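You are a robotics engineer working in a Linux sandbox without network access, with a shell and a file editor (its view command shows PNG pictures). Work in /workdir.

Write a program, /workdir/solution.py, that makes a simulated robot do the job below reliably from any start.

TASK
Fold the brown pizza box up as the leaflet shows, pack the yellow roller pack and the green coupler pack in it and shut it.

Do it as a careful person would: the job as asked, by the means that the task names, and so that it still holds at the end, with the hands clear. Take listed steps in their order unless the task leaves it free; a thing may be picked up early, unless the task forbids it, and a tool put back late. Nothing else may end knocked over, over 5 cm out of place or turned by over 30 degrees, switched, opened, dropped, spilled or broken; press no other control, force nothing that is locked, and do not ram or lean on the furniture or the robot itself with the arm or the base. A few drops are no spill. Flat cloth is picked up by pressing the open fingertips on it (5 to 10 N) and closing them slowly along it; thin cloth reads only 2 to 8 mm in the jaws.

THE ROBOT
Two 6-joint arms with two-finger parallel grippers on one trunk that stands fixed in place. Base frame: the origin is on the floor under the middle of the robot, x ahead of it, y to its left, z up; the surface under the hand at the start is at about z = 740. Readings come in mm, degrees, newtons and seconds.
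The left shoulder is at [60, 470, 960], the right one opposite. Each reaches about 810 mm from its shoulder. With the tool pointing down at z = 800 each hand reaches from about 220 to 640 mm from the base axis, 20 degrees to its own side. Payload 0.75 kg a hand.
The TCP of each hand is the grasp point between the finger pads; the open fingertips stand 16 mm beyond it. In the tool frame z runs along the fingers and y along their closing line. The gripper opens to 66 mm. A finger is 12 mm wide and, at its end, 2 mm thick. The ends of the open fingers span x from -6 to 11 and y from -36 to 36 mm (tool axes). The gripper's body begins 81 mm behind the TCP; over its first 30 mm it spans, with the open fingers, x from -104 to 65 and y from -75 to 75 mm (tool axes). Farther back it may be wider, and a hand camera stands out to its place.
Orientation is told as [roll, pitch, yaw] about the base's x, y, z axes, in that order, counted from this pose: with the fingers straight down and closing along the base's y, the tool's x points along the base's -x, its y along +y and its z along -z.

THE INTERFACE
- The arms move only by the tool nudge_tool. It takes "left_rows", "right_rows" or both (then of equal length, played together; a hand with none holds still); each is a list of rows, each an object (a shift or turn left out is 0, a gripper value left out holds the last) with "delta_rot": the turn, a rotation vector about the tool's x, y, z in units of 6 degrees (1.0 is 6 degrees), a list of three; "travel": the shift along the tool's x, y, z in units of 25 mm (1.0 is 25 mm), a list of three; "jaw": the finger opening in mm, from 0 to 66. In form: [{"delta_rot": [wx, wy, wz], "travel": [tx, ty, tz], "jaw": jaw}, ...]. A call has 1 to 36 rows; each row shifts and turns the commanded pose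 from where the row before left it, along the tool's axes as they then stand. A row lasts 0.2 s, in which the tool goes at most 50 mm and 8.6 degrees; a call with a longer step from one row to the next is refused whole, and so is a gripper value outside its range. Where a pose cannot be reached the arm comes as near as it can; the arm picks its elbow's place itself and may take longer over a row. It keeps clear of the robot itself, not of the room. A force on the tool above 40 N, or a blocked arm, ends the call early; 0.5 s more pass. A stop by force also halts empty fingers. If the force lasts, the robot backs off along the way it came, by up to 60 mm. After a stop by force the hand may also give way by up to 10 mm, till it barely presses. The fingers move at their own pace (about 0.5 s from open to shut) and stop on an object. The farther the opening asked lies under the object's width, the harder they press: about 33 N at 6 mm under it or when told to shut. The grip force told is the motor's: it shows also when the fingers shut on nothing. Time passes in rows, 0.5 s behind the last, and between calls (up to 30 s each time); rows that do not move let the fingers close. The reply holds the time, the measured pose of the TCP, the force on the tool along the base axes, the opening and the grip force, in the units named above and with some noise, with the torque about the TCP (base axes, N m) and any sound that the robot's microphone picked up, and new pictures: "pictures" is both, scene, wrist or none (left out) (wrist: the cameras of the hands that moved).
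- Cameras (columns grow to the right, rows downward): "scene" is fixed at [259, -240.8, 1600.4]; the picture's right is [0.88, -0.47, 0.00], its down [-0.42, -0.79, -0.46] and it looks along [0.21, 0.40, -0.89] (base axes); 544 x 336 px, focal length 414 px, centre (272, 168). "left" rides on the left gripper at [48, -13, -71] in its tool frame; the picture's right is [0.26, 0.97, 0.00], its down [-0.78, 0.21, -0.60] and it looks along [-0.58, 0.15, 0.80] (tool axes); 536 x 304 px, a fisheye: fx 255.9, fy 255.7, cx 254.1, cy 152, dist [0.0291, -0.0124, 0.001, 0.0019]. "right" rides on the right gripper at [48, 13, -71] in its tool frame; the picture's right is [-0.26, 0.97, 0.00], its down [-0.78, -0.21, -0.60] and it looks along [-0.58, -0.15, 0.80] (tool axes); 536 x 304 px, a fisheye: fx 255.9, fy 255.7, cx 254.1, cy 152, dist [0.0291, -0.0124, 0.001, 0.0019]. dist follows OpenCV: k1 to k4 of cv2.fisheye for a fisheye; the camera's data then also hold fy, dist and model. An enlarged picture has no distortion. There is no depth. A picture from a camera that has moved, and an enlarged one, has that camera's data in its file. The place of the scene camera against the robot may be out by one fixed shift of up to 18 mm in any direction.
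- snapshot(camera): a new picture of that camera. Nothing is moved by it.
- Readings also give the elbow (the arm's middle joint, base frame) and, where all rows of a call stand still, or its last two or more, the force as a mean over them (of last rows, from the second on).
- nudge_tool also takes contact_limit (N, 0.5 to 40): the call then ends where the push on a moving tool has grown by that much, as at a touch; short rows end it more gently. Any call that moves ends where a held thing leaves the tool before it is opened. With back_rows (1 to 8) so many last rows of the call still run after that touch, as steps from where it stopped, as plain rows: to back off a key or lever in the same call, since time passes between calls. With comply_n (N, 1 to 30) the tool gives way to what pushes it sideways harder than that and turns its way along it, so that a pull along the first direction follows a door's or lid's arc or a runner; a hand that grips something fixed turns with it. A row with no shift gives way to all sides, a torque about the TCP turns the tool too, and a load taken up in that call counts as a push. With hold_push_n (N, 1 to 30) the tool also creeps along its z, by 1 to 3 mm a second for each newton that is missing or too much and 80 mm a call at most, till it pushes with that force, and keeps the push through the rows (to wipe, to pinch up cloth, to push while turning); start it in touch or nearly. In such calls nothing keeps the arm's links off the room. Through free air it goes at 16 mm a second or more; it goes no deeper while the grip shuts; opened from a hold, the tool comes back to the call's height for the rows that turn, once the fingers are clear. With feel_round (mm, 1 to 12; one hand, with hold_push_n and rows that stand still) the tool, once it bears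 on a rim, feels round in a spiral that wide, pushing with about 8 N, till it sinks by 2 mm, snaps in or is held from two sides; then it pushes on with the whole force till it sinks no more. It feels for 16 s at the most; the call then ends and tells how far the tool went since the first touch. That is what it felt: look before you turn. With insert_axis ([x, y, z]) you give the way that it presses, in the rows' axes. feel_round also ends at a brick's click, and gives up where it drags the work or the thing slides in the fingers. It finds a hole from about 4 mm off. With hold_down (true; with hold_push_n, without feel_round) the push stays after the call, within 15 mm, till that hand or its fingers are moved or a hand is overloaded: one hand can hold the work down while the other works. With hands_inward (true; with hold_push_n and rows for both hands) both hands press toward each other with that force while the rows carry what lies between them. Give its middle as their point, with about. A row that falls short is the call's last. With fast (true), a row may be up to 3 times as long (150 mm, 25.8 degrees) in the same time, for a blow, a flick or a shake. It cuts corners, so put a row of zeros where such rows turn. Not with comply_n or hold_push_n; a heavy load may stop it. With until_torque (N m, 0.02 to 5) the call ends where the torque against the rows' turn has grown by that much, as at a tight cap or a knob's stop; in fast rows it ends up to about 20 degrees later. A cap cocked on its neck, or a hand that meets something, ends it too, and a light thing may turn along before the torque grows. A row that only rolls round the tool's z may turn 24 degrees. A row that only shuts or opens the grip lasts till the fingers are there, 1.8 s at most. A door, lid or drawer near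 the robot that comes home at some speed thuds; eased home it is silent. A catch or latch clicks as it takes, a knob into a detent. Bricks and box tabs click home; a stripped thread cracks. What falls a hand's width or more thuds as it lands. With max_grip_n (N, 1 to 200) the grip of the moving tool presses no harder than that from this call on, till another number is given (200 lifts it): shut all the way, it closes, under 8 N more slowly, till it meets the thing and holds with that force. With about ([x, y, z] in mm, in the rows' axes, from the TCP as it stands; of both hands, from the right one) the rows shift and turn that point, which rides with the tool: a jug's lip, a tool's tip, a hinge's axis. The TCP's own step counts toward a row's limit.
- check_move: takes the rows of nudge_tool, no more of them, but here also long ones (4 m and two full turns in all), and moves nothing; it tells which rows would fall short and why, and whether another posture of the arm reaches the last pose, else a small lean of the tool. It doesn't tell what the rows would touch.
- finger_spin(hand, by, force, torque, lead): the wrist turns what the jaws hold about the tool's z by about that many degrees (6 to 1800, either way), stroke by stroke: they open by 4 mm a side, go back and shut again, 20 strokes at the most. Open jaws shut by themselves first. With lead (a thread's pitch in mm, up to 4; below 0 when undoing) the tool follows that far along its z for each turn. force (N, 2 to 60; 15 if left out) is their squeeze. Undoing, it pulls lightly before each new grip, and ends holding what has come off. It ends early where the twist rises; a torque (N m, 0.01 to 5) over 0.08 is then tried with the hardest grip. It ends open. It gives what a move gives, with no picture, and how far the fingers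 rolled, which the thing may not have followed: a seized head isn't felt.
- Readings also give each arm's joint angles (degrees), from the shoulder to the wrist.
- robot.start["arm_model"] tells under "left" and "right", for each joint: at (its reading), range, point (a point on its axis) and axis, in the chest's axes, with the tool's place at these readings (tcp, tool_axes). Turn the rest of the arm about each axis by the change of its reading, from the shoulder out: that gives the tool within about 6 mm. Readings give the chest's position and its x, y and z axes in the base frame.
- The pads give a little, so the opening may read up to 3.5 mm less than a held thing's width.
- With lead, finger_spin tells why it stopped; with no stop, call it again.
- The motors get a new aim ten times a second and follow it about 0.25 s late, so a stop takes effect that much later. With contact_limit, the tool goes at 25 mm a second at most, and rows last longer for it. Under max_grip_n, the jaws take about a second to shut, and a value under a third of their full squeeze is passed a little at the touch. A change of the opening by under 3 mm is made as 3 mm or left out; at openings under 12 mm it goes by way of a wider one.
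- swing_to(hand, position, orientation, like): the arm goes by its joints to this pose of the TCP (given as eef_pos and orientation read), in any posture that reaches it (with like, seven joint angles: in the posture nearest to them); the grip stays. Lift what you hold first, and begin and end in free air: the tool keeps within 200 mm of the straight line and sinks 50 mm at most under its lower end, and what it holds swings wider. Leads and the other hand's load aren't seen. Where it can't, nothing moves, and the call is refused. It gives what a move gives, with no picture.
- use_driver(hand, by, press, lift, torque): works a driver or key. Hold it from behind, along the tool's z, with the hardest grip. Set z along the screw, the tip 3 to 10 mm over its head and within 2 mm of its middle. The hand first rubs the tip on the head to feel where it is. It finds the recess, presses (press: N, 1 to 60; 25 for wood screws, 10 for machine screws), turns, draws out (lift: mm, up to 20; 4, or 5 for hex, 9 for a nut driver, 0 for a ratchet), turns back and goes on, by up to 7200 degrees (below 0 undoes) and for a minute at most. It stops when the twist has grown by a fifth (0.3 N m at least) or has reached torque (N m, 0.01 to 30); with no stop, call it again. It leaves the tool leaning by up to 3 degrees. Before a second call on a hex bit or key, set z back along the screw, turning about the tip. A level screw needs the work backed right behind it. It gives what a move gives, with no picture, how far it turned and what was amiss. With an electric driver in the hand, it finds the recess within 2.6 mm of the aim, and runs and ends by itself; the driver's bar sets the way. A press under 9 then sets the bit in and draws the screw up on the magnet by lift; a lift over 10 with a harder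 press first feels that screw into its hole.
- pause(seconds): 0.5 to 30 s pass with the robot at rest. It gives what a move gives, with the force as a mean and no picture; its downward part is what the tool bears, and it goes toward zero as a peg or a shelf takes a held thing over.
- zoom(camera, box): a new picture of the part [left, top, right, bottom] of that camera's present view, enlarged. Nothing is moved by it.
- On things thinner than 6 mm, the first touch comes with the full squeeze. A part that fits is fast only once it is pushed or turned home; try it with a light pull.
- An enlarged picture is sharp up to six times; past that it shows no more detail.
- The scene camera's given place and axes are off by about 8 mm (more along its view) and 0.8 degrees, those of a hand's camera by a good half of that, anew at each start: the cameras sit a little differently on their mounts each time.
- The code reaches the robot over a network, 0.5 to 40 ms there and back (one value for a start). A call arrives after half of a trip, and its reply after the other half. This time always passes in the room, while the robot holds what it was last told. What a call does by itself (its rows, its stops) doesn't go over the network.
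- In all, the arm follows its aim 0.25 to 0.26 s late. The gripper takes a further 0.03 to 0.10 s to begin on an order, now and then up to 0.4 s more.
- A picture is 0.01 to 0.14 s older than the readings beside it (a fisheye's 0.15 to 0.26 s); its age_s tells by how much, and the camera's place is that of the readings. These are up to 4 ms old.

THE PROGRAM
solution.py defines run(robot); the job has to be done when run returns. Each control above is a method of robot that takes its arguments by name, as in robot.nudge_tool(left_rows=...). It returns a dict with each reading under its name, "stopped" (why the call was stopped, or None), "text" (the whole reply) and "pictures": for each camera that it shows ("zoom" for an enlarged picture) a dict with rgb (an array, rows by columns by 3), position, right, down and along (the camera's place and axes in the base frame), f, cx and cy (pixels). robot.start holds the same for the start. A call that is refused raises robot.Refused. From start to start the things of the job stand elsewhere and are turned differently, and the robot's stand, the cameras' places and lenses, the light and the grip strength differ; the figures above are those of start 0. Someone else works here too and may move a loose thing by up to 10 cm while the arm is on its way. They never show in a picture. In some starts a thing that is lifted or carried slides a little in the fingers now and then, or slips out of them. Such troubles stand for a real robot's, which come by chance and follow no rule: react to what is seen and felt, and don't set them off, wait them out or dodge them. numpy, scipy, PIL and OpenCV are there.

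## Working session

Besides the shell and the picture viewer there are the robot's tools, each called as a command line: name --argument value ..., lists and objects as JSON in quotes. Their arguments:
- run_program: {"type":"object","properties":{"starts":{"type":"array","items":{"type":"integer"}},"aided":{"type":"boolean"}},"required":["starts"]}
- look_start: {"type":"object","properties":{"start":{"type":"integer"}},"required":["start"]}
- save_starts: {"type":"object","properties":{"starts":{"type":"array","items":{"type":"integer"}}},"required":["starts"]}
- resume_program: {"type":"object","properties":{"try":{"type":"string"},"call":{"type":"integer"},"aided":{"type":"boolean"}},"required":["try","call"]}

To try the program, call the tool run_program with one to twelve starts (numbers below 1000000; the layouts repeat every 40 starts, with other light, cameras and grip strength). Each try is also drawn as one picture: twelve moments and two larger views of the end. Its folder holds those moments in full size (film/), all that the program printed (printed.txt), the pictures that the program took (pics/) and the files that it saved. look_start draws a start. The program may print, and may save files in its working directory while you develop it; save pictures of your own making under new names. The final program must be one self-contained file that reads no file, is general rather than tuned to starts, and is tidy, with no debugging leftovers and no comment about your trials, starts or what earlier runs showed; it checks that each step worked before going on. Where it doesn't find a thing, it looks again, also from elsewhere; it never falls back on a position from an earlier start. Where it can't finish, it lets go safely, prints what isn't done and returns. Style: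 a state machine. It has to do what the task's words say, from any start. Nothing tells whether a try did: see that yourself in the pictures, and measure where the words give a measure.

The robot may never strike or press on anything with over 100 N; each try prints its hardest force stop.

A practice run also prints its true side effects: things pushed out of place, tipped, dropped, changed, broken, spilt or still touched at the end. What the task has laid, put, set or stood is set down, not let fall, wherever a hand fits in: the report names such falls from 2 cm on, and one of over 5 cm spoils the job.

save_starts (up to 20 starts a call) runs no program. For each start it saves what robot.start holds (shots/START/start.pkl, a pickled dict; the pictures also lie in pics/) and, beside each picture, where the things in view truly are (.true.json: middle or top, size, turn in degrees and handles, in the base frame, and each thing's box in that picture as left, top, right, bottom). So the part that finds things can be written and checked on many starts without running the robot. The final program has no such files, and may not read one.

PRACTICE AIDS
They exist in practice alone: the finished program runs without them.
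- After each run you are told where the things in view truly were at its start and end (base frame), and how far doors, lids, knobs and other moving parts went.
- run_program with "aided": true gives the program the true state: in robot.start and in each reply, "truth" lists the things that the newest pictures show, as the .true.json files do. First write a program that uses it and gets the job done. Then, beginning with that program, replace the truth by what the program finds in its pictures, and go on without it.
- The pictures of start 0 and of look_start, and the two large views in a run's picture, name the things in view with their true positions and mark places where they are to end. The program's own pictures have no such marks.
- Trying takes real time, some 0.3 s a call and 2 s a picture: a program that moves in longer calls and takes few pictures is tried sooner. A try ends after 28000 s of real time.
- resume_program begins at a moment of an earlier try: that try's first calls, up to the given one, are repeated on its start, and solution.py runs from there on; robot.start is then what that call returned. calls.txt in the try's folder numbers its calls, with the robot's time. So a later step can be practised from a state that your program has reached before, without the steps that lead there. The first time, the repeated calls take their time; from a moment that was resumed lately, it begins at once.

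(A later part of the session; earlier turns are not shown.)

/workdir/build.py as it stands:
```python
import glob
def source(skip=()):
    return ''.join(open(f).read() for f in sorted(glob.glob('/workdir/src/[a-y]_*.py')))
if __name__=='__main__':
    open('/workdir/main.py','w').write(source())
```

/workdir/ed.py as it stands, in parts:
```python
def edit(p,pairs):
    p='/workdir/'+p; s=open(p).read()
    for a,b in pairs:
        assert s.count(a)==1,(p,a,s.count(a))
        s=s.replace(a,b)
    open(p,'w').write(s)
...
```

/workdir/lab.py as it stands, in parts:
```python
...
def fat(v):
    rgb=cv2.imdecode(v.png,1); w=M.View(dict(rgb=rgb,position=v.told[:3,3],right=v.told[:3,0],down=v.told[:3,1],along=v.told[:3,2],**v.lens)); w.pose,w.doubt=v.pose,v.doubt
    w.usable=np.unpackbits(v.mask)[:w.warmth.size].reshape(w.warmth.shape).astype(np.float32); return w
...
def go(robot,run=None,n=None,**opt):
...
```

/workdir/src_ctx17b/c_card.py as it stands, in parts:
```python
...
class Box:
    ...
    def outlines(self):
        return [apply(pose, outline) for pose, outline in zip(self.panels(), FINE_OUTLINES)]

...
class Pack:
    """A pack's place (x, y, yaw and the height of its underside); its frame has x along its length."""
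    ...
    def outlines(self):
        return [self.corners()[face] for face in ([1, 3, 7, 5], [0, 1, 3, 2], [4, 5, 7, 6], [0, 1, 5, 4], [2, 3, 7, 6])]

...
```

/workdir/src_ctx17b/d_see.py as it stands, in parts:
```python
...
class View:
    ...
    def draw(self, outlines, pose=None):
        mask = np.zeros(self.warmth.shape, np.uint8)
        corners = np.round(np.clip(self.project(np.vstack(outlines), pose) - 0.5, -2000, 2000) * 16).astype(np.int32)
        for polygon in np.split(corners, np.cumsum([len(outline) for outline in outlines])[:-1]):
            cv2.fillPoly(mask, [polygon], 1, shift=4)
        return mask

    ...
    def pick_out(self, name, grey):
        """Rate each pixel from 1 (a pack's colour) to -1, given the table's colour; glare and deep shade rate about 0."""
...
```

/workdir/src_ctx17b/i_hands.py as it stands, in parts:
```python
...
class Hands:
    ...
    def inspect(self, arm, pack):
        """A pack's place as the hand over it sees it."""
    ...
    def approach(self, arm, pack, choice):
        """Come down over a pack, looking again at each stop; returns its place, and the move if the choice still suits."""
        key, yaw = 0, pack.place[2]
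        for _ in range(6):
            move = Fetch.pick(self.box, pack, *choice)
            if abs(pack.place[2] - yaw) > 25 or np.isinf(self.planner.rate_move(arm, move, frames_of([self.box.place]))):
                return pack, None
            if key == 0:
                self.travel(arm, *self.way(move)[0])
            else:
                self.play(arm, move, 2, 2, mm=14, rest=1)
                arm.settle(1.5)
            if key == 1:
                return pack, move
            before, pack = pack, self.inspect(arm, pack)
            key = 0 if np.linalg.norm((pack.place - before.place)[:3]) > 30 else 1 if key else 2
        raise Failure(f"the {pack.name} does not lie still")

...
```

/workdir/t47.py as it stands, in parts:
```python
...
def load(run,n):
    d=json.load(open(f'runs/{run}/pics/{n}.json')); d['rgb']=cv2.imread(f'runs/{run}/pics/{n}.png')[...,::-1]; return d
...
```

```bash
cd /workdir; cat src/d_see.py | sed -n 1,274p; sed -n 198,215p runs/111_start123/log.txt | cut -c1-200; cat lab.py | grep -n "inspect" 
```

```text
# ---------------------------------------------------------------- pictures

def sample(image, pixels):
    """Bilinear samples of an image; zero outside it."""
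    grid = (pixels.reshape(-1, pixels.shape[-2], 2) - 0.5).astype(np.float32)
    return cv2.remap(image, grid, None, cv2.INTER_LINEAR).reshape(pixels.shape[:-1] + image.shape[2:])


def steepest_fall(image, pixels, normals, reach, usable=None):
    """For each pixel, where along its normal the image falls most steeply, and by how much."""
    offsets = np.arange(-reach - 1, reach + 1.01, 0.5)
    line = pixels[:, None] + offsets[None, :, None] * normals[:, None]
    along = normals[:, None, ::-1] * [1, -1]
    profile = sum(sample(image, line + k * along) for k in (-1, 0, 1)) / 3
    fall = profile[:, :-2] - profile[:, 2:]
    if usable is not None:
        good = sample(usable, line) > 0.99
        fall = fall * (good[:, :-2] & good[:, 2:] & good[:, [len(offsets) // 2]])
    best = np.clip(fall.argmax(axis=1), 1, fall.shape[1] - 2)
    a, b, c = (fall[np.arange(len(best)), best + k] for k in (-1, 0, 1))
    peak = offsets[best + 1] + 0.5 * np.clip(0.5 * (a - c) / np.minimum(a - 2 * b + c, -1e-6), -1, 1)
    return pixels + peak[:, None] * normals, np.where((a > 0) & (c > 0), b, 0)


class View:
    """A picture, the pose of its camera (right, down, along) and how far that pose is trusted."""

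    def __init__(self, picture, blind=None, doubt=(1.0, 0.2)):
        self.rgb = picture["rgb"].astype(np.float32)
        self.lens = {key: picture[key] for key in ("f", "fy", "cx", "cy", "dist") if key in picture}
        self.told = shift(*picture["position"])
        self.told[:3, :3] = Rotation.from_matrix(np.c_[picture["right"], picture["down"], picture["along"]]).as_matrix()
        self.pose = self.told
        self.doubt = np.repeat(doubt, 3)
        self.brightness = cv2.GaussianBlur(self.rgb.max(axis=2), (0, 0), 0.7)
        self.warmth = cv2.GaussianBlur(self.rgb[..., 0] - self.rgb[..., 2], (0, 0), 0.7)
        self.usable = np.ones_like(self.warmth) if blind is None else 1 - blind.astype(np.float32)
        self.evidence = self.rim_usable = self.contrast = self.grey = None

    def project(self, points, pose=None):
        x, y, z = np.moveaxis(apply(invert(self.pose if pose is None else pose), points), -1, 0)
        lens = self.lens
        if "dist" in lens:
            radius = np.hypot(x, y) + 1e-9
            angle = np.minimum(np.arctan2(radius, z), 1.5)
            scale = angle * (1 + sum(k * angle ** (2 * n + 2) for n, k in enumerate(lens["dist"]))) / radius
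        else:
            scale = 1 / np.maximum(z, 1.0)
        return np.stack([lens["cx"] + lens["f"] * scale * x, lens["cy"] + lens.get("fy", lens["f"]) * scale * y], -1)

    def rays(self, stride):
        """The directions in which the middles of square patches of an undistorted picture look."""
        v, u = (np.indices(np.array(self.warmth.shape) // stride) + 0.5) * stride
        lens = self.lens
        return unit(np.dstack([u - lens["cx"], v - lens["cy"], np.full(u.shape, lens["f"])]) @ self.pose[:3, :3].T)

    def normals(self, points, along, outward, pose=None):
        """The pixels of points on an edge, and the edge's outward normals there."""
        pixels = self.project(points, pose)
        normals = unit(self.project(points + 0.1 * along, pose) - pixels)[:, ::-1] * [1, -1]
        sense = np.sum(normals * (self.project(points + 0.1 * outward, pose) - pixels), axis=1, keepdims=True)
        return pixels, normals * np.sign(sense)

    def draw(self, outlines, pose=None):
        mask = np.zeros(self.warmth.shape, np.uint8)
        corners = np.round(np.clip(self.project(np.vstack(outlines), pose) - 0.5, -2000, 2000) * 16).astype(np.int32)
        for polygon in np.split(corners, np.cumsum([len(outline) for outline in outlines])[:-1]):
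            cv2.fillPoly(mask, [polygon], 1, shift=4)
        return mask

    def classify(self, card=None):
        """Rate each pixel from 1 (brown card) to -1 (table); dark grey things, as the arms, rate 0."""
        colour = self.warmth / (self.brightness + 8)
        lit = (self.usable > 0) & (self.brightness > 0.35 * np.percentile(self.brightness, 90))
        near = np.ones_like(lit) if card is None else cv2.dilate(card, np.ones((61, 61), np.uint8)) > 0
        if (lit & near).sum() < 2000:
            near = np.ones_like(lit)
        values = colour[lit & near]
        low, high = np.percentile(values, [8, 92])
        for _ in range(4):
            split = (low + high) / 2
            low, high = np.median(values[values <= split]), np.median(values[values >= split])
        high = max(high, low + 0.2)
        rating = np.clip((colour - (low + high) / 2) / (0.3 * (high - low)), -1, 1)
        table = np.percentile(self.brightness[lit & near & (rating < 0)], 70)
        trust = np.clip((self.brightness / table - np.where(rating > 0, 0.12, 0.55)) / 0.15, 0, 1)
        coloured = self.rgb[..., 1] > 1.15 * self.rgb[..., 0] + 25
        self.evidence = (rating * trust * self.usable * ~coloured).astype(np.float32)
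        dark = ((rating < 0) & (self.brightness < 0.4 * table)).astype(np.uint8)
        robot = cv2.dilate(cv2.morphologyEx(dark, cv2.MORPH_OPEN, np.ones((5, 5), np.uint8)), np.ones((7, 7), np.uint8))
        self.rim_usable = self.usable * (1 - robot)
        self.contrast = (high - low) * table
        self.grey = np.median(self.rgb[lit & near & (rating < -0.5)], axis=0)

    def pick_out(self, name, grey):
        """Rate each pixel from 1 (a pack's colour) to -1, given the table's colour; glare and deep shade rate about 0."""
        rgb = cv2.GaussianBlur(self.rgb, (0, 0), 0.8)
        colour = rgb / (grey + np.clip((rgb[..., 1:2] - 235) / 20, 0, 1) * (grey.mean() - grey))
        red, green, blue = np.moveaxis(colour / (colour.max(axis=2, keepdims=True) + 0.02), 2, 0)
        if name.startswith("yellow"):
            rating = np.minimum((2 * green - red - blue - 0.24) / 0.06, (red - 0.85 * green) / 0.05)
        else:
            rating = (green - np.maximum(red, blue) - 0.11) / 0.06
        glare = ((colour[..., 1] > 1.17) | (rgb[..., 1] > 248)) & (green > 0.9 * red)
        least = np.where(glare | (colour.max(axis=2) < 0.2), -0.1, -1)
        patches = cv2.morphologyEx(np.uint8(rating > 0.5), cv2.MORPH_OPEN, np.ones((3, 3), np.uint8))
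        for patch in cv2.findContours(patches, cv2.RETR_EXTERNAL, cv2.CHAIN_APPROX_SIMPLE)[0]:
            cv2.fillConvexPoly(least, cv2.convexHull(patch), 1.0)       # lettering and sheen belong to the pack
        self.evidence = np.float32(np.clip(rating, least, 1) * self.usable)

    def overlap(self, outlines, pose=None):
        return float(self.evidence.ravel() @ self.draw(outlines, pose).ravel())

    def find_rim(self, box, pose, reach):
        """Match the box's visible rim samples with edges: their numbers, the edge pixels, normals and weights."""
        eye = pose[:3, 3]
        points, outward = box.rim(eye)
        along = np.cross(outward, box.panels()[RIM_OWNER, :3, 2])
        away = unit(np.cross(along, points - eye))
        steep = np.sum(away * outward, axis=1)
        behind = box.first_hit(eye, points + 3.5 * away * np.sign(steep)[:, None])
        clear = (box.first_hit(eye, points) > -2) & (behind > 12) & (abs(steep) > 0.15)
        numbers = np.flatnonzero(clear)
        if not len(numbers):
            return numbers, np.zeros((0, 2)), np.zeros((0, 2)), np.zeros(0)
        pixels, normals = self.normals(points[numbers], along[numbers], outward[numbers], pose)
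        edges, fall = steepest_fall(self.warmth, pixels, normals, reach, self.rim_usable)
        found = fall > 0.08 * self.contrast
        weights = np.where(np.isinf(behind[numbers]), 1.0, 0.5)
        return numbers[found], edges[found], normals[found], weights[found]


def descend(score, spreads, rounds=3):
    """Maximise a score from zero by searching each value in turn, over ever finer grids."""
    values, active = np.zeros(len(spreads)), np.flatnonzero(spreads)
    for fineness in 0.5 ** np.arange(rounds):
        for k in active:
            trials = [values + np.eye(len(values))[k] * step * spreads[k] * fineness
                      for step in (0, -0.4, 0.4, -0.8, 0.8, -1.2, 1.2, -1.8, 1.8, -2.4, 2.4)]
            values = max(trials, key=score)
    return values


def refine(box, spreads, views, start, reaches):
    """Fit the box and small twists of the cameras to the edges in the views.

    The unknowns are the box's values and six for each view; spreads and the views' doubts are their priors.
    Returns the unknowns, their information matrix and the share of the rim samples that fit.
    """
    prior = np.concatenate([spreads] + [view.doubt for view in views])
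    active, count = np.flatnonzero(prior), len(spreads)

    def state(x):
        poses = [view.pose @ twist(x[count + 6 * k:count + 6 * k + 6]) for k, view in enumerate(views)]
        return Box(box.values + x[:count]), poses

    def misses(x, matches):
        moved, poses = state(x)
        return np.concatenate([np.sum((view.project(moved.rim(pose[:3, 3])[0][numbers], pose) - edges) * normals, 1)
                               for view, pose, (numbers, edges, normals, _) in zip(views, poses, matches)])

    x = start.copy()
    for reach in reaches:
        moved, poses = state(x)
        matches = [view.find_rim(moved, pose, reach) for view, pose in zip(views, poses)]
        weights = np.concatenate([match[3] for match in matches])
        miss = misses(x, matches)
        slopes = np.array([(misses(x + np.eye(len(x))[k] * 0.01, matches) - miss) / 0.01 for k in active]).T
        step = np.zeros(len(active))
        for _ in range(4):
            trust = weights / (1 + ((miss + slopes @ step) / (reach / 4)) ** 2) / 0.7 ** 2
            information = (slopes.T * trust) @ slopes + np.diag(prior[active] ** -2.0)
            step = -np.linalg.solve(information, (slopes.T * trust) @ miss + x[active] / prior[active] ** 2)
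        x[active] += step
    return x, information, int(np.sum(abs(miss + slopes @ step) < 0.8))


def locate_camera(view, box, search):
    """The pose of a view's camera against the flat blank, its information matrix and the edges that fit."""
    outlines = box.outlines()
    view.classify(view.draw(outlines))

    def score(turns):
        return view.overlap(outlines, view.pose @ twist(np.r_[0, 0, 0, turns]))

    span = np.linspace(-search, search, 11)
    coarse = max((np.array([a, b, 0.0]) for a in span for b in span), key=score)
    turns = coarse + descend(lambda v: score(coarse + v), search * np.array([0.12, 0.12, 0.2]))
    fixed = np.zeros(len(box.values))
    x, information, fitting = refine(box, fixed, [view], np.r_[fixed, 0, 0, 0, turns], (14, 11, 8, 6, 4, 2.5, 2))
    return view.pose @ twist(x[-6:]), information, fitting


def finger_edges(gap):
    """The outlines of the fingers' ends as a hand camera sees them: points, directions along and outward."""
    rows = []
    for s in (-1, 1):
        y = s * (gap / 2 + 0.6)
        far, near = np.array([-0.333, s * 0.086, -1]), np.array([0.22, s * 0.377, -1])
        rows += [([TIP_X - TIP_HALF, y, TIP_Z] + d * far, far, (-1, -s, 0)) for d in np.arange(2, 40, 3)]
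        rows += [([TIP_X + TIP_HALF, y, TIP_Z] + d * near, near, (1, 0.2 * s, 0.3)) for d in np.arange(2, 26, 2)]
        rows += [((TIP_X + x, y, TIP_Z), X, (0, -s, 0.3)) for x in np.linspace(-4, 4, 6)]
    return [np.array(column, float) for column in zip(*rows)]


def match_fingers(view, brightness, told, gap):
    """Find the open fingers in a hand camera that is told to sit at a pose in the tool frame.

    Returns the camera's twist from there, and a function that gives the misses in pixels for any twist.
    """
    points, along, outward = finger_edges(gap)
    dark = -cv2.GaussianBlur(np.minimum(brightness, 110), (0, 0), 1.5)
    _, normals = view.normals(points, along, outward, told)
    shifts = np.mgrid[-16:16.1:1.5, -16:16.1:1.5, -20:20.1:2.5].reshape(3, -1).T
    pixels = view.project(points - shifts[:, None], told)
    score = (sample(dark, pixels - 3 * normals) - sample(dark, pixels + 3 * normals)).sum(axis=1)
    mount = np.r_[shifts[score.argmax()] @ told[:3, :3], 0, 0, 0]
    for reach in (5, 3, 2):
        pixels, normals = view.normals(points, along, outward, told @ twist(mount))
        edges, fall = steepest_fall(-brightness, pixels, normals, reach)

        def misses(v):
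            return np.sum((view.project(points, told @ twist(v)) - edges) * normals, axis=1)[fall > 6]

        mount = least_squares(lambda v: np.r_[misses(v) / 0.3, v[:3] / 8, v[3:] / 0.4], mount, loss="cauchy").x
    return mount, misses


def hidden_by_fingers(brightness):
    """The pixels of a hand camera that are dark in every picture: the fingers and the lens's rim."""
    dark = (brightness < 0.5 * np.median(brightness[:80])).astype(np.uint8)
    dark = cv2.morphologyEx(dark, cv2.MORPH_CLOSE, np.ones((25, 25), np.uint8))
    return cv2.dilate(dark, np.ones((7, 7), np.uint8)) > 0


def find_shape(views, shapes, middle, height, reach, cell, size, least=-1.0):
    """The best of some shapes, each a list of outlines around a middle, over all shifts up to some size.

    Returns its number, its shift and a score, to which each view gives up to 1; evidence counts down to least.
    """
    span = np.arange(-reach - size * cell / 2, reach + size * cell / 2 + 1, cell)
    plane = np.stack([*np.meshgrid(middle[0] + span, middle[1] + span), np.full((len(span),) * 2, height)], axis=-1)
    seen, best = [np.maximum(sample(view.evidence, view.project(plane)), least) for view in views], (-np.inf,)
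    for number, outlines in enumerate(shapes):
        scores = 0
        for view, evidence in zip(views, seen):
            eye, shape = view.pose[:3, 3], np.zeros((size, size), np.uint8)
            for outline in outlines:
                shadow = eye + (outline - eye) * (height - eye[2]) / (outline[:, 2:] - eye[2])
                cv2.fillPoly(shape, [np.round((shadow[:, :2] - middle) / cell + size / 2).astype(np.int32)], 1)
            template = np.float32(3.0 * shape - 2.0 * cv2.dilate(shape, np.ones((9, 9), np.uint8)))
            scores = scores + cv2.matchTemplate(evidence, template, cv2.TM_CCORR) / max(1.0, abs(template).sum())
        _, score, _, cells = cv2.minMaxLoc(scores)
        best = max(best, (score, number, cells))
    return best[1], cell * np.array(best[2]) - reach, best[0]


def find_box(views, box, reach, turns):
    """The box's place in some views, from its shape, and the score for it."""
    for view in views:
        view.classify(view.draw(box.outlines()) if reach < 200 else None)
    yaws = box["yaw"] + np.arange(-turns, turns + 0.1, 2)
    shapes = [box.placed(*box.place[:2], yaw).outlines() for yaw in yaws]
    number, moved, score = find_shape(views, shapes, box.place[:2], TABLE + CARD, reach, 5.0, 170)
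    return box.placed(*box.place[:2] + moved, yaws[number]), score


def find_pack(views, name, middle, reach):
    """A pack's place in some views that have it picked out, and the score for it."""
    packs = [Pack(name, (*middle, yaw, TABLE + 6)) for yaw in range(-90, 90, 10)]
    number, moved, score = find_shape(views, [pack.outlines() for pack in packs], middle, TABLE + 20, reach, 2.0, 70, 0.0)
    return Pack(name, packs[number].place + (*moved, 0, 0)), score
  799 search [ 298. -230.  -90.  746.] 0.6
plan 9.1 [355.3  20.8  -0.4] right Fetch  tip[-33   8   6] z[  0   0 -10] y[-10   0   0] crowd 8.7 hold None
  801 inspect [ 297.5 -211.8  -93.6  740. ] 0.3
  803 inspect [ 297.5 -219.9  -96.6  744. ] 0.8
     807 gripped r e [2 1 3] g 45.2 F 17
  809 look [355.6  21.5  -0.4] fit  
     813 set r e [-1  0 -1] g 44.7 F 15
  817 inspect [321.9  28.9 -91.6 740. ] 0.9
  824 look [355.6  20.8  -0.4] fit  
== 824 stow GCP t 1450 1701
  827 search [ 408. -242.  -90.  746.] 0.4
plan 15.5 [355.6  20.8  -0.4] right Fetch  tip[31  8  7] z[  0   2 -10] y[-10   0   0] crowd 11.4 hold None
  829 inspect [ 406.  -234.5  -97.2  749. ] 0.9
  831 inspect [ 405.  -236.   -96.3  749. ] 0.9
     834 gripped r e [1 0 0] g 49.0 F 4
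  836 look [355.8  21.2  -0.3] fit  
     839 set r e [1 2 2] g 49.0 F 3
  843 inspect [386.6  32.7 -90.9 740. ] 0.9
108:    elif tag in('search','inspect'):
```

```bash
cd /workdir; sed -n 100,125p lab.py; cat > t_insp.py <<'E'
import pickle,sys,numpy as np,cv2
import lab
from PIL import Image
rows=[]
for f in sys.argv[1:]:
    d=pickle.load(open(f,'rb'))
    print(f,type(d), [type(x) for x in d] if isinstance(d,(list,tuple)) else d.keys())
E
python3 t_insp.py runs/111_start119/inspect_0742.pkl
```

```text
        tb=spy.box() if aided else None
        pickle.dump(dict(views=[slim(v) for v in views],before=before.values,outcome=outcome and outcome.values,creases=creases,reach=reach,est=job.box.values,true=tb and tb.values,fresh=[k for k in spy.T if spy.T[k]['seen']>n0]),open(f'look_{spy.n:04d}.pkl','wb'))
        est=' '.join(f"{abbr(k)}={job.box[k]:.0f}" for k in creases)
        log(' ',spy.n,'look',job.box.place,*(['err',job.box.place-tb.place] if aided else []),'fit',fit,est,*(['|',' '.join(f"{abbr(k)}={tb[k]:.0f}{'?'*(spy.T.get(k,{}).get('seen',0)<=n0)}" for k in creases)] if aided and creases else []))
        if aided and OPT['override']:
            bad=[k for k in creases if abs(job.box[k]-tb[k])>6 and spy.T.get(k,{}).get('seen',0)>n0]
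            if bad or job.box.distance(tb)>12: log('OVERRIDE',bad); job.box=Box(np.r_[tb.place if job.box.distance(tb)>8 else job.box.place,job.box.folded({k:tb[k] for k in bad}).values[3:]])
    elif tag=='shift': log('shift',a[0].name,describe(a[1]),a[2][0],'->',a[2][-1])
    elif tag in('search','inspect'):
        t=spy.T.get(a[0].name); log(' ',spy.n,tag,a[0].place,round(a[1],2),*([t['centre'],t['yaw'],t['foot_top_z'][0],t['tilt']] if t else []))
        pickle.dump(dict(views=[slim(v) for v in a[2]],name=a[0].name,est=a[0].place,true=t,greys=job.sight.greys),open(f'{tag}_{spy.n:04d}.pkl','wb'))
    else:
        arm=a[0]; P=M.invert(job.box.frame())@arm.pose(); rest=list(a[1:])
        if rest and isinstance(rest[0],Move): rest[:2]=[[round(rest[0].keys[rest[1]][2][n]) for n in WATCH[0] or ()]]
        peek=OPT['peek'] is True or OPT['peek'] and tag in OPT['peek']
        if not OPT['verbose'] and not peek and tag in('insist','play','closing') and np.linalg.norm(arm.force())<30: return
        if peek: v=job.sight.close_up('scene',np.vstack([M.apply(arm.pose(),[[0,0,0]]),M.apply(job.box.frame(),[[0,0,0]])]),40); cv2.imwrite(f'pk{spy.n:04d}.png',v.rgb[...,::-1].astype(np.uint8))
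        if arm.holder:
            h=arm.holder; D=h.pose()@M.invert(HELD[0]); rest+=['held',job.box.frame()[:3,:3].T@(apply(h.pose(),tip())-apply(HELD[0],tip())),round(np.arctan2(D[1,0],D[0,0])/RAD,1)]
            if peek and aided: tb=spy.box(); rest+=['true',job.box.frame()[:2,:2].T@(tb.place-HELD[1].place)[:2],round(tb.place[2]-HELD[1].place[2],1)]
        if OPT.get('joints'):
            q=arm.inverse(arm.reading()); r2=lambda v: str(np.round(v,2).tolist())
            rest+=['\n          F',arm.force()@job.box.frame()[:3,:3],'cmd-read+sag',r2(arm.inverse(arm.command)-q+sag(q)),'fric',r2(friction(q)),'drag',arm.drag,'aim-j',r2(arm.aim-arm.joints()),'trim',r2(arm.trim),'load',arm.load[:3]@job.box.frame()[:3,:3]]
            OPT['joints']-=1
            if not OPT['joints']: log('    ',spy.n,tag,*rest); os._exit(0) if 0 else None
        if tag=='pressed':
runs/111_start119/inspect_0742.pkl <class 'dict'> dict_keys(['views', 'name', 'est', 'true', 'greys'])
```

```bash
cd /workdir; sed -n 1,40p lab.py | cut -c1-220; grep -n "def slim" -A8 lab.py; grep -n "def fat\|def unslim" -A8 *.py | head -30
```

```text
"""development wrapper: logging, truth, checkpoints"""
import sys, os, pickle, time, traceback, glob, gzip
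sys.path.insert(0,'/workdir')
import numpy as np, cv2
import build
open('/workdir/main.py','w').write(build.source()) if open('/workdir/main.py').read()!=build.source() else None
import main as M
from main import *
np.set_printoptions(precision=1,suppress=True,linewidth=220)
F=None; OPT=dict(peek=False,override=True,stop=None,verbose=True)
def log(*a):
    global F
    if F is None: F=open('log.txt','w')
    print(*[round(float(x),1) if isinstance(x,(float,np.floating)) else x for x in a],file=F,flush=True)
def short(n):
    n=n.replace('brown pizza box','').strip().replace('left','near').replace('right','far').replace(' side',' wall').replace('lid wing','wing')
    return {'':'box','front wall':'front','wall top':'top','inner wall':'inner','back wall':'back','lid flap':'flap'}.get(n,n)
def abbr(k): return ''.join(w[0] for w in k.split()).upper()+('g' if 'wing' in k else '') if ' ' in k else k
class Spy:
    def __init__(s,robot,n=0):
        s.r=robot; s.start=robot.start; s.Refused=robot.Refused; s.n=n; s.T={}; s.fresh={}; s.time=robot.start.get('time',0); s.note(robot.start); s.t0=time.time()
    def note(s,r):
        if r.get('truth'):
            s.fresh={short(t['name']):t for t in r['truth']}; s.T.update(s.fresh)
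            for k in s.fresh: s.T[k]['seen']=s.n
        s.time=r.get('time',s.time)
    def __getattr__(s,name):
        f=getattr(s.r,name)
        def g(**k):
            r=f(**k); s.n+=1; s.note(r)
            extra=[l for l in r['text'].split('\n') if l and not l.startswith(('left_','right_','chest','time','left joints','right joints','stops so far'))]
            if extra and name not in('zoom','snapshot'): log('  !',s.n,name,' | '.join(extra)[:260])
            return r
        return g
    def box(s):
        b=M.Box(); t=s.T['box']; nom={'near wall':(-91.5,0),'far wall':(91.5,0),'back':(0,81.6),'front':(0,-81.6)}
        nm=[k for k in nom if k in s.T and s.T[k]['seen']>=t['seen']-2]
        A=np.array([(0,0)]+[nom[k] for k in nm],float); B=np.array([t['centre'][:2]]+[s.T[k]['pivot'][:2] for k in nm])
        yaw=np.angle(np.sum(((B-B.mean(0))@[1,1j])*((A-A.mean(0))@[1,1j]).conj()))/M.RAD if len(nm)>1 else t['yaw']
        b.values[:2]=B.mean(0)-M.turn(M.Z,yaw)[:2,:2]@A.mean(0); b.values[2]=yaw
45:def slim(view):
46-    v=M.View.__new__(M.View); v.__dict__.update({k:x for k,x in view.__dict__.items() if k in('lens','told','pose','doubt')}); v.png=cv2.imencode('.png',view.rgb.astype(np.uint8))[1]; v.mask=np.packbits(view.usable>0.5); return v
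47-def fat(v):
48-    rgb=cv2.imdecode(v.png,1); w=M.View(dict(rgb=rgb,position=v.told[:3,3],right=v.told[:3,0],down=v.told[:3,1],along=v.told[:3,2],**v.lens)); w.pose,w.doubt=v.pose,v.doubt
49-    w.usable=np.unpackbits(v.mask)[:w.warmth.size].reshape(w.warmth.shape).astype(np.float32); return w
50-def mark(job):
51-    spy=job.link.robot; job.link.robot=None; st=job.link.state; job.link.state={k:v for k,v in st.items() if k!='pictures'}; tries=job.tries; job.tries=M.Counter(); done=job.done; job.done=[]
52-    pickle.dump(dict(job=job,n=spy.n,T=spy.T),gzip.open(f'mark_{spy.n}.pkl','wb',1))
53-    job.link.robot=spy; job.link.state=st; job.tries=tries; job.done=done
lab.py:47:def fat(v):
lab.py-48-    rgb=cv2.imdecode(v.png,1); w=M.View(dict(rgb=rgb,position=v.told[:3,3],right=v.told[:3,0],down=v.told[:3,1],along=v.told[:3,2],**v.lens)); w.pose,w.doubt=v.pose,v.doubt
lab.py-49-    w.usable=np.unpackbits(v.mask)[:w.warmth.size].reshape(w.warmth.shape).astype(np.float32); return w
lab.py-50-def mark(job):
lab.py-51-    spy=job.link.robot; job.link.robot=None; st=job.link.state; job.link.state={k:v for k,v in st.items() if k!='pictures'}; tries=job.tries; job.tries=M.Counter(); done=job.done; job.done=[]
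lab.py-52-    pickle.dump(dict(job=job,n=spy.n,T=spy.T),gzip.open(f'mark_{spy.n}.pkl','wb',1))
lab.py-53-    job.link.robot=spy; job.link.state=st; job.tries=tries; job.done=done
lab.py-54-def loadmark(run,n): return pickle.load(gzip.open(glob.glob(f'/workdir/runs/{run}'+('' if run[-1]=='/' else '*/')+f'mark_{n}.pkl')[0],'rb'))
lab.py-55-def restore(robot,run,n):
```

```bash
cd /workdir; cat > t_insp.py <<'E'
import pickle,sys,numpy as np,cv2
from lab import *
rows=[]
for f in sys.argv[1:]:
    d=pickle.load(open(f,'rb'))
    v=fat(d['views'][0]); v.pick_out(d['name'],d['greys']['right'])
    p=Pack(d['name'],d['est'])
    img=v.rgb.astype(np.uint8).copy()
    m=v.draw(p.outlines())
    cs=cv2.findContours(m,cv2.RETR_EXTERNAL,cv2.CHAIN_APPROX_SIMPLE)[0]
    ev=np.dstack([np.uint8((v.evidence+1)*127)]*3).copy()
    cv2.drawContours(ev,cs,-1,(255,0,0),1)
    x,y,w,h=cv2.boundingRect(m); x0=max(0,x+w//2-80); y0=max(0,y+h//2-70)
    print(f,d['greys']['right'],np.median(v.rgb[m>0],axis=0),np.percentile(v.rgb[m>0],[10,90],axis=0).tolist())
    rows.append(np.hstack([cv2.resize(a[y0:y0+140,x0:x0+160],(480,420),interpolation=cv2.INTER_NEAREST) for a in (img,ev)]))
cv2.imwrite('view/m2.png',np.vstack(rows)[...,::-1])
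E
python3 t_insp.py runs/111_start119/inspect_0742.pkl runs/111_start123/inspect_0789.pkl runs/111_start123/inspect_0803.pkl
```

```text
runs/111_start119/inspect_0742.pkl [196. 203. 200.] [238. 204. 103.] [[137.0, 108.0, 33.80000000000007], [255.0, 255.0, 250.0]]
runs/111_start123/inspect_0789.pkl [195. 204. 198.] [234. 203. 102.] [[142.0, 114.0, 37.0], [251.0, 242.0, 234.0]]
runs/111_start123/inspect_0803.pkl [195. 204. 198.] [135. 106.  32.] [[91.0, 73.0, 6.0], [243.0, 221.0, 142.0]]
```

View /workdir/view/m2.png

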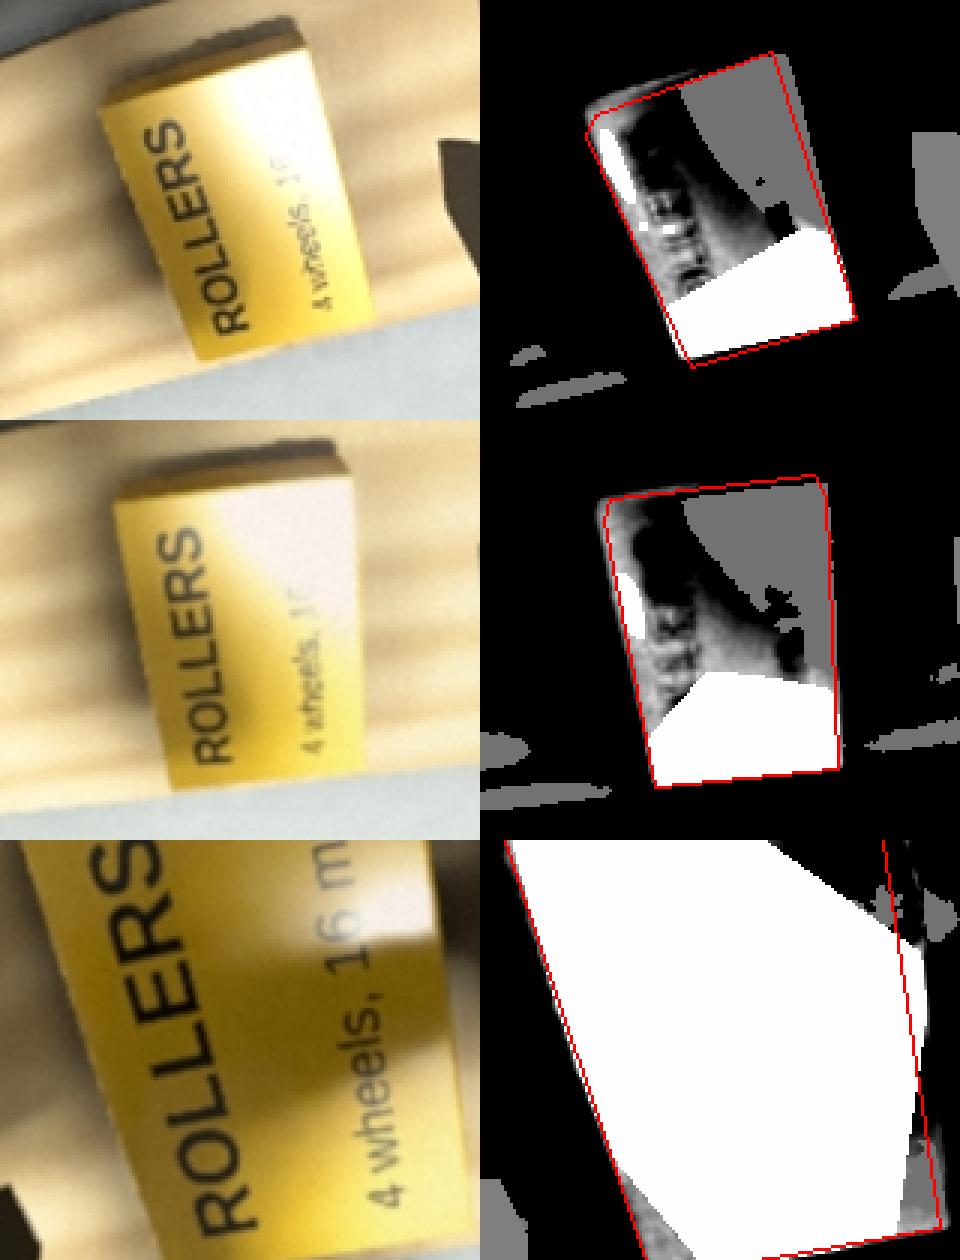

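```bash
cd /workdir; grep -n "class Fetch" -A62 src/f_moves.py; grep -n "class Pack" -A32 src/c_card.py; cat src/h_plan.py | sed -n 95,162p
```

```text
508:class Fetch(Move):
509-    """The jaws come down on the long sides of a pack, given in the box frame, or set it down there."""
510-
511-    lowest = 32.0
512-
513-    def __init__(self, box, frame, gap, lean, flip):
514-        self.frame, self.choice = frame, (lean, flip)
515-        self.grasp = standing(3 * Z, turn(Y, lean) @ turn(Z, 90 - 90 * flip) @ DOWN)
516-        self.cost = abs(lean) / 6
517-        super().__init__([(shift(z=height) @ frame @ self.grasp @ shift(aside), gap, box)
518-                          for height, aside in ((80, 30), (0, 0), (35, 0))])
519-
520-    @classmethod
521-    def pick(cls, box, pack, lean, flip):
522-        frame = invert(box.frame()) @ pack.frame()
523-        return cls(box, frame, pack.width + 10 if abs(frame[:2, 3]).max() < SIDE else OPEN, lean, flip)
524-
525-    @classmethod
526-    def puts(cls, box, pack, lean, flip):
527-        moves = []
528-        for yaw in (-90, 90):
529-            moves.append(cls(box, frame_at(*Pack.BERTHS[pack.name], yaw, CARD), pack.width + 8, lean, flip))
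530-            moves[-1].cost += abs((box["yaw"] + yaw - pack.place[2] + 180) % 360 - 180) / 6
531-        return moves
169:class Pack:
170-    """A pack's place (x, y, yaw and the height of its underside); its frame has x along its length."""
171-
172-    SIZES = {"yellow roller pack": (70.0, 46.0, 17.0), "green coupler pack": (62.0, 50.0, 16.0)}
173-    BERTHS = {"yellow roller pack": (-33.0, 8.0), "green coupler pack": (31.0, 8.0)}      # in the box frame
174-
175-    def __init__(self, name, place):
176-        self.name, self.place = name, np.array(place, float)
177-        self.length, self.width, self.height = self.SIZES[name]
178-
179-    def frame(self):
180-        return frame_at(*self.place)
181-
182-    def corners(self):
183-        return apply(self.frame(), block((-0.5, 0.5), (-0.5, 0.5), (0, 1)) * self.SIZES[self.name])
184-
185-    def outlines(self):
186-        return [self.corners()[face] for face in ([1, 3, 7, 5], [0, 1, 3, 2], [4, 5, 7, 6], [0, 1, 5, 4], [2, 3, 7, 6])]
187-
188-    def lies_in(self, box):
189-        """Whether the pack is on the box's floor, clear of where the lid's wings and flap come down."""
190-        x, y, z = apply(invert(box.frame()), self.corners()).T
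191-        return abs(x).max() < 78 and y.min() > -60 and y.max() < 80 and z.max() < 44
        bounds = totals.min(axis=0)
        for w, h in zip(*np.unravel_index(np.argsort(bounds, axis=None), bounds.shape)):
            if bounds[w, h] >= best[0]:
                break
            if (arm, w, h) not in pairs:
                pairs[arm, w, h] = self.pairing(works[w], holds[h], -arm.side) if holds else 0.0
            if bounds[w, h] + pairs[arm, w, h] < best[0]:
                place = places[hopeful][totals[:, w, h].argmin()]
                best = (bounds[w, h] + pairs[arm, w, h], place, arm, works[w], holds[h] if holds else None)
        return best

    def shifting(self, box, place):
        """How to take the box to a place, or part of the way: the arm, its grip or prop, and the places on the way."""
        moves = [move for side, _ in SIDES if box[side + " wall"] > 65 for move in Carry.wall(box, side)]
        for candidates, share in product((moves, Prop.on_floor(box)), (1, 0.7, 0.45)):
            places = box.place + np.outer(np.linspace(0, share, 4), place - box.place)
            frames = frames_of(places)
            costs = np.array([self.rate(arm, candidates, frames).max(axis=0) for arm in self.arms])
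            if candidates is not moves:
                heading = frames[0, :3, :3].T @ unit((frames[-1] - frames[0])[:3, 3])
                costs += [np.linalg.norm(prop.spot) / 30 + 6 * abs(heading @ prop.poses[1, :3, 1]) for prop in candidates]
            if np.isfinite(costs).any():
                a, k = np.unravel_index(costs.argmin(), costs.shape)
                return self.arms[a], candidates[k], places
        raise Failure("the box cannot be taken to where the hands reach it")

    def fetching(self, box, pack):
        """The arm that takes a pack best, and the ways to set it down that go with its possible grips."""
        picks = [Fetch.pick(box, pack, *choice) for choice in product((0, -12, 12, -24, 24, -34, 34), (-1, 1))]
        costs, arm = min(((self.rate(arm, picks, frames_of([box.place]))[0], arm) for arm in self.arms),
                         key=lambda item: item[0].min())
        puts = []
        for pick, cost in zip(picks, costs):
            for put in Fetch.puts(box, pack, *pick.choice):
                put.cost += cost
                puts.append(put)
        return arm, puts

    def clearance(self, arm, box, path, gap):
        """How near a hand comes to the box, the other arm and the room along a path of joint angles."""
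        other, limbs = self.other(arm), self.other(arm).limbs()[:30]
        things = np.vstack([apply(box.frame(), box.cloud[box.cloud[:, 2] > 6]), apply(other.goal(), hand_points(other.jaw))])
        least = np.inf
        for pose in map(arm.forward, path):
            points, hand = apply(invert(pose), things), apply(pose, hand_points(gap))
            least = min(least, from_body(points).min(), from_fingers(points, gap).min(),
                        from_body(apply(invert(pose), limbs[:, :3])).min() - 35)
            if self.room.hits(hand[hand[:, 2] > TABLE + 32], 5) or hand[:, 2].min() < TABLE + 5:
                least = min(least, 0.0)
        return least

    def route(self, arm, box, pose, gap):
        """The lowest way for a hand to a pose that keeps clear of everything."""
        end, rest = arm.inverse(pose), arm.inverse(arm.rest)
        if not np.isfinite(end).all():
            raise Failure(f"the {arm.name} hand cannot reach far enough")
        widest, tried = max(gap, arm.jaw), []
        wanted = min(25.0, self.clearance(arm, box, [arm.aim, end], widest) - 2)
        for stops, height in product(([end], [rest, end]), (100, 160, 230, 300)):
            path = [q for a, b in zip([arm.aim, *stops], stops) for q in arm.route(a, b, height)]
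            if np.isfinite(path).all():
                tried.append((self.clearance(arm, box, path, widest), path))
                if tried[-1][0] >= wanted:
                    break
        if not tried:
            raise Failure(f"the {arm.name} hand finds no way")
        note("route", arm, wanted, tried)
        return max(tried, key=lambda item: item[0])[1]
```

```bash
cd /workdir; for r in 093 094 098 111; do for f in runs/${r}_start*/log.txt; do [ -f $f ] && echo $(basename $(dirname $f)) $(grep -E " (inspect|search|set) " $f | awk '{print substr($2,1,2) ($2=="set"?"":$NF)}' | tr '\n' ' '); done; done 2>/dev/null | cut -c1-200
```

```text
093_start0 se0 in0 in0 se in0 se0 in0 in0 se in0
093_start1 se0 in0 in0 se in0 se0 in0 in0 se in0
093_start12
093_start18 se0 in0 in0 se in0 se0 in0 in0 se in0
093_start21 se0 in0 in0 se in0 se0 in0 in0 se in0
093_start22 se0 in0 in0 se0 in0 in0 se in0 se0 in0 in0 se in0
093_start26 se0 in0 in0 se in0 se0 in0 in0 se in0
093_start29 se0 in0 in0 se in0 se0 in0 in0 in0 se in0
093_start33 se0 in0 in0 se in0 se0 in0 in0 se in0
093_start35 se0 in0 in0 se in0 se0 in0 in0 se in0
093_start39 se0 in0 in0 se in0 se0 in0 in0 se in0
093_start5 se0 in0 in0 se in0 se0 in0 in0 se in0
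098_start64 se0.5 in0.8 in0.9 in1.0 se in0.9 se1.0 in1.0 in1.0 in1.0 se in1.0
098_start81 se0.4 in1.0 in0.8 in1.0 se in0.8 se0.7 in1.0 in1.0 se in1.0
098_start83
098_start87 se0.4 in0.6 in0.9 se in0.9 se0.4 in0.9 in0.9 se in1.0
098_start89 se0.5 in0.8 in0.8 se in0.9 se0.3 in1.0 in1.0 se in0.9
098_start90 se0.4 in0.9 in0.9 se in1.0 se1.1 in1.0 in0.9 in1.0 in0.9 se in1.0
111_start101 se0.7 in0.7 in0.9 se in0.5 se0.6 in1.0 in0.9 se in1.0
111_start102 se0.4 in0.8 in0.9 se in0.9 se0.4 in1.0 in1.0 se in1.0
111_start103 se0.5 in0.8 in0.9 se in0.9 se0.7 in1.0 in1.0 se in1.0
111_start106 se0.8 in0.8 in0.9 se in0.9 se0.8 in1.0 in0.9 se in1.0
111_start109 se0.6 in0.8 in0.9 se in0.8 se0.5 in0.9 in1.0 se in0.9
111_start113 se0.6 in1.0 in1.0 se in0.9 se0.6 in1.0 in1.0 se in1.0
111_start115 se0.4 in1.0 in0.8 se in0.9 se0.9 in1.0 in0.8 in1.0 in1.0 se in1.0
111_start119 se0.6 in0.1 se0.4 in0.2 se0.4 in0.2 se0.4 in0.4 in0.7 se in0.7 se0.4 in1.0 in0.9 se in0.9
111_start123 se0.6 in0.2 se0.6 in0.2 se0.5 in0.1 se0.6 in0.3 in0.8 se in0.9 se0.4 in0.9 in0.9 se in0.9
111_start85 se1.0 in0.8 in0.9 se in0.8 se0.8 in1.0 in0.9 se in0.9
111_start94 se0.6 in0.5 in1.0 se in0.8 se0.7 in1.0 in1.0 se in1.0
111_start98 se0.4 in0.8 in0.9 se in0.9 se0.4 in1.0 in1.0 se in1.0
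```

```bash
cd /workdir; python3 - <<'E'
from ed import edit
edit('src/i_hands.py',[("""            before, pack = pack, self.inspect(arm, pack)
""","""            before = pack
            try:
                pack = self.inspect(arm, pack)
            except Failure:
                if key:     # from higher up, glare may hide a pack that shows in the hand's shade
                    raise
""")])
E
python3 build.py; cat > solution.py <<'E'
import sys; sys.path.insert(0,'/workdir')
from lab import *
def run(robot): go(robot,'111_start123/',760,verbose=False,override=False)
E
ls runs/111_start123/mark_7*
```

```text
runs/111_start123/mark_733.pkl
runs/111_start123/mark_75.pkl
runs/111_start123/mark_760.pkl
runs/111_start123/mark_772.pkl
runs/111_start123/mark_784.pkl
runs/111_start123/mark_796.pkl
```

resume_program --try "111_start123" --call 760

```text
start 123: the program ran to its end; ended at 1526 s after 107 calls; force stops 0; side effects: none; picture: runs/112_start123/film.png
truly, at the start (base frame, mm): brown pizza box middle [411.0, 91.0, 741.0], turned 18.0 degrees; yellow roller pack middle [291.0, -223.0, 757.0], turned -97.0 degrees; brown pizza box inside top [410.0, 92.0, 743.0], turned 18.0 degrees; green coupler pack middle [400.0, -237.0, 757.0], turned -97.0 degrees; brown pizza box left side middle [298.0, 55.0, 741.0], turned to 0.0 degrees (shut 90.0, open 0.0); brown pizza box left back ear middle [266.0, 157.0, 741.0], turned to 0.0 degrees (shut 90.0, open 0.0); brown pizza box left front ear middle [331.0, -48.0, 741.0], turned to -0.0 degrees (shut 90.0, open 0.0); brown pizza box back wall middle [378.0, 194.0, 741.0], turned to -0.0 degrees (shut 90.0, open 0.0); brown pizza box front wall middle [444.0, -12.0, 741.0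], turned to -0.0 degrees (shut 90.0, open 0.0); small plywood board middle [345.0, -230.0, 744.0], turned -97.0 degrees; brown pizza box wall top middle [453.0, -41.0, 741.0], turned to -0.0 degrees (shut 90.0, open 0.0); brown pizza box inner wall middle [462.0, -69.0, 741.0], turned to -0.0 degrees (shut 90.0, open 0.0); brown pizza box right side middle [524.0, 127.0, 741.0], turned to 0.0 degrees (shut 90.0, open 0.0); brown pizza box right back ear middle [491.0, 229.0, 741.0], turned to 0.0 degrees (shut 90.0, open 0.0); brown pizza box left lid wing middle [243.0, 262.0, 741.0], turned to 0.0 degrees (shut 90.0, open 0.0); brown pizza box right front ear middle [556.0, 24.0, 741.0], turned to -0.0 degrees (shut 90.0, open 0.0)
truly, at the end (base frame, mm): brown pizza box middle [351.0, 24.0, 741.0], turned -1.0 degrees; small plywood board middle [346.0, -229.0, 744.0], turned -97.0 degrees; brown pizza box wall top middle [349.0, -55.0, 795.0], turned to 89.5 degrees (shut 90.0, open 0.0); brown pizza box front wall middle [349.0, -58.0, 768.0], turned to 89.5 degrees (shut 90.0, open 0.0); brown pizza box inner wall middle [349.0, -51.0, 768.0], turned to 89.7 degrees (shut 90.0, open 0.0); brown pizza box lid flap middle [349.0, -46.0, 766.0], turned to 85.1 degrees (shut 90.0, open 0.0); cross coupler middle [545.0, -385.0, 753.0], turned -45.0 degrees; brown pizza box lid middle [351.0, 31.0, 791.0], turned to 94.7 degrees (shut 90.0, open 0.0); teal gear motor middle [545.0, -486.0, 758.0], turned -90.0 degrees; brown pizza box right side middle [442.0, 22.0, 768.0], turned to 90.1 degrees (shut 90.0, open 0.0); brown pizza box right lid wing middle [438.0, 27.0, 771.0], turned to 88.6 degrees (shut 90.0, open 0.0); brown pizza box left side middle [259.0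, 25.0, 768.0], turned to 89.7 degrees (shut 90.0, open 0.0); brown pizza box left lid wing middle [265.0, 30.0, 771.0], turned to 93.3 degrees (shut 90.0, open 0.0); pin rack middle [640.0, -425.0, 747.0], turned -90.0 degrees; roller post middle [715.0, -358.0, 760.0], turned -90.0 degrees
truly, parts that move: brown pizza box left side turns from 90 (shut) to 0 (open) degrees: 0 at the start, 0 to 150.7 on the way, 89.7 at the end; brown pizza box left back ear turns from 90 (shut) to 0 (open) degrees: 0 at the start, -43.6 to 157 on the way, 89.6 at the end; brown pizza box left front ear turns from 90 (shut) to 0 (open) degrees: -0 at the start, -43.6 to 148.4 on the way, 89.6 at the end; brown pizza box back wall turns from 90 (shut) to 0 (open) degrees: -0 at the start, -0.5 to 90.5 on the way, 87.8 at the end; brown pizza box front wall turns from 90 (shut) to 0 (open) degrees: -0 at the start, -0.8 to 90.6 on the way, 89.5 at the end; brown pizza box wall top turns from 90 (shut) to 0 (open) degrees: -0 at the start, -0.3 to 97.6 on the way, 89.5 at the end; brown pizza box inner wall turns from 90 (shut) to 0 (open) degrees: -0 at the start, -0 to 100.1 on the way, 89.7 at the end; brown pizza box right side turns from 90 (shut) to 0 (open) degrees: 0 at the start, 0 to 158.7 on the way, 90.1 at the end
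The box is folded, packed and shut.
```

```bash
cd /workdir; cut -c1-200 runs/112_start123/log.txt | head -40; python3 build.py; python3 final.py; cp solution.py sol_113.py; rm -rf src_ctx18; cp -r src src_ctx18; diff sol_111.py solution.py; wc -l solution.py; python3 -m pyflakes solution.py 2>&1 | head; grep -n "note(\|pickle\|open(\|truth" solution.py
```

```text
== 760 stow YRP t 1377 0
  763 search [ 298. -228.  -90.  746.] 0.5
plan 9.2 [355.6  20.9  -0.4] right Fetch  tip[-33   8   6] z[  0   0 -10] y[-10   0   0] crowd 8.7 hold None
  765 inspect [ 297.9 -215.   -96.8  740. ] 0.1
  767 inspect [ 296.7 -218.8  -96.9  744. ] 0.6
     771 gripped r e [-2  3  3] g 45.2 F 14
  773 look [355.5  21.4  -0.4] fit  
     776 set r e [-1  0  0] g 44.9 F 9
  780 inspect [320.8  25.1 -90.4 740. ] 0.9
  787 look [356.2  22.2  -0.4] fit  
== 787 stow GCP t 1416 43
  790 search [ 408. -242.  -90.  746.] 0.4
plan 15.5 [356.2  22.2  -0.4] right Fetch  tip[31  8  7] z[  0   2 -10] y[-10   0   0] crowd 11.4 hold None
  792 inspect [ 406.6 -234.7  -96.   749. ] 1.0
  795 inspect [ 405.1 -237.2  -96.6  749. ] 0.9
     798 gripped r e [0 0 0] g 49.0 F 6
  800 look [356.5  22.5  -0.3] fit  
     802 set r e [-1  0  1] g 49.0 F 15
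  806 inspect [386.3  33.1 -89.7 740. ] 0.9
  813 look [356.5  22.4  -0.4] fit  
== 813 shut_lid t 1454 82
plan 24.0 [356.5  22.4  -0.4] left Shut back,lid,flap tip[  0 268 100] z[ 0 -5 -8] y[ 0  8 -5] crowd 0.0 hold  tip[  0 -75  62] z[ 0  7 -7] y[-10   0   0]
  816 look [356.7  22.8  -0.3] fit  
     821 pressed r e [ 1 -2  0] g 66.1 F 26 -0.1 F [-3.  -6.  25.5] K [-2.6 -4.1 16.6] sag [-1.9 -1.8 11.7]
  823 look [356.7  23.3  -0.4] fit  
  867 look [354.7  24.8  -0.7] fit  back=98 lid=99 flap=95
END 867  t 1526 170
unused defs []
never read []
lines 2467 longest 129 over 125: 4
2235c2235,2240
<             before, pack = pack, self.inspect(arm, pack)
---
>             before = pack
>             try:
>                 pack = self.inspect(arm, pack)
>             except Failure:
>                 if key:     # from higher up, glare may hide a pack that shows in the hand's shade
>                     raise
2467 solution.py
python3.13: No module named pyflakes
```

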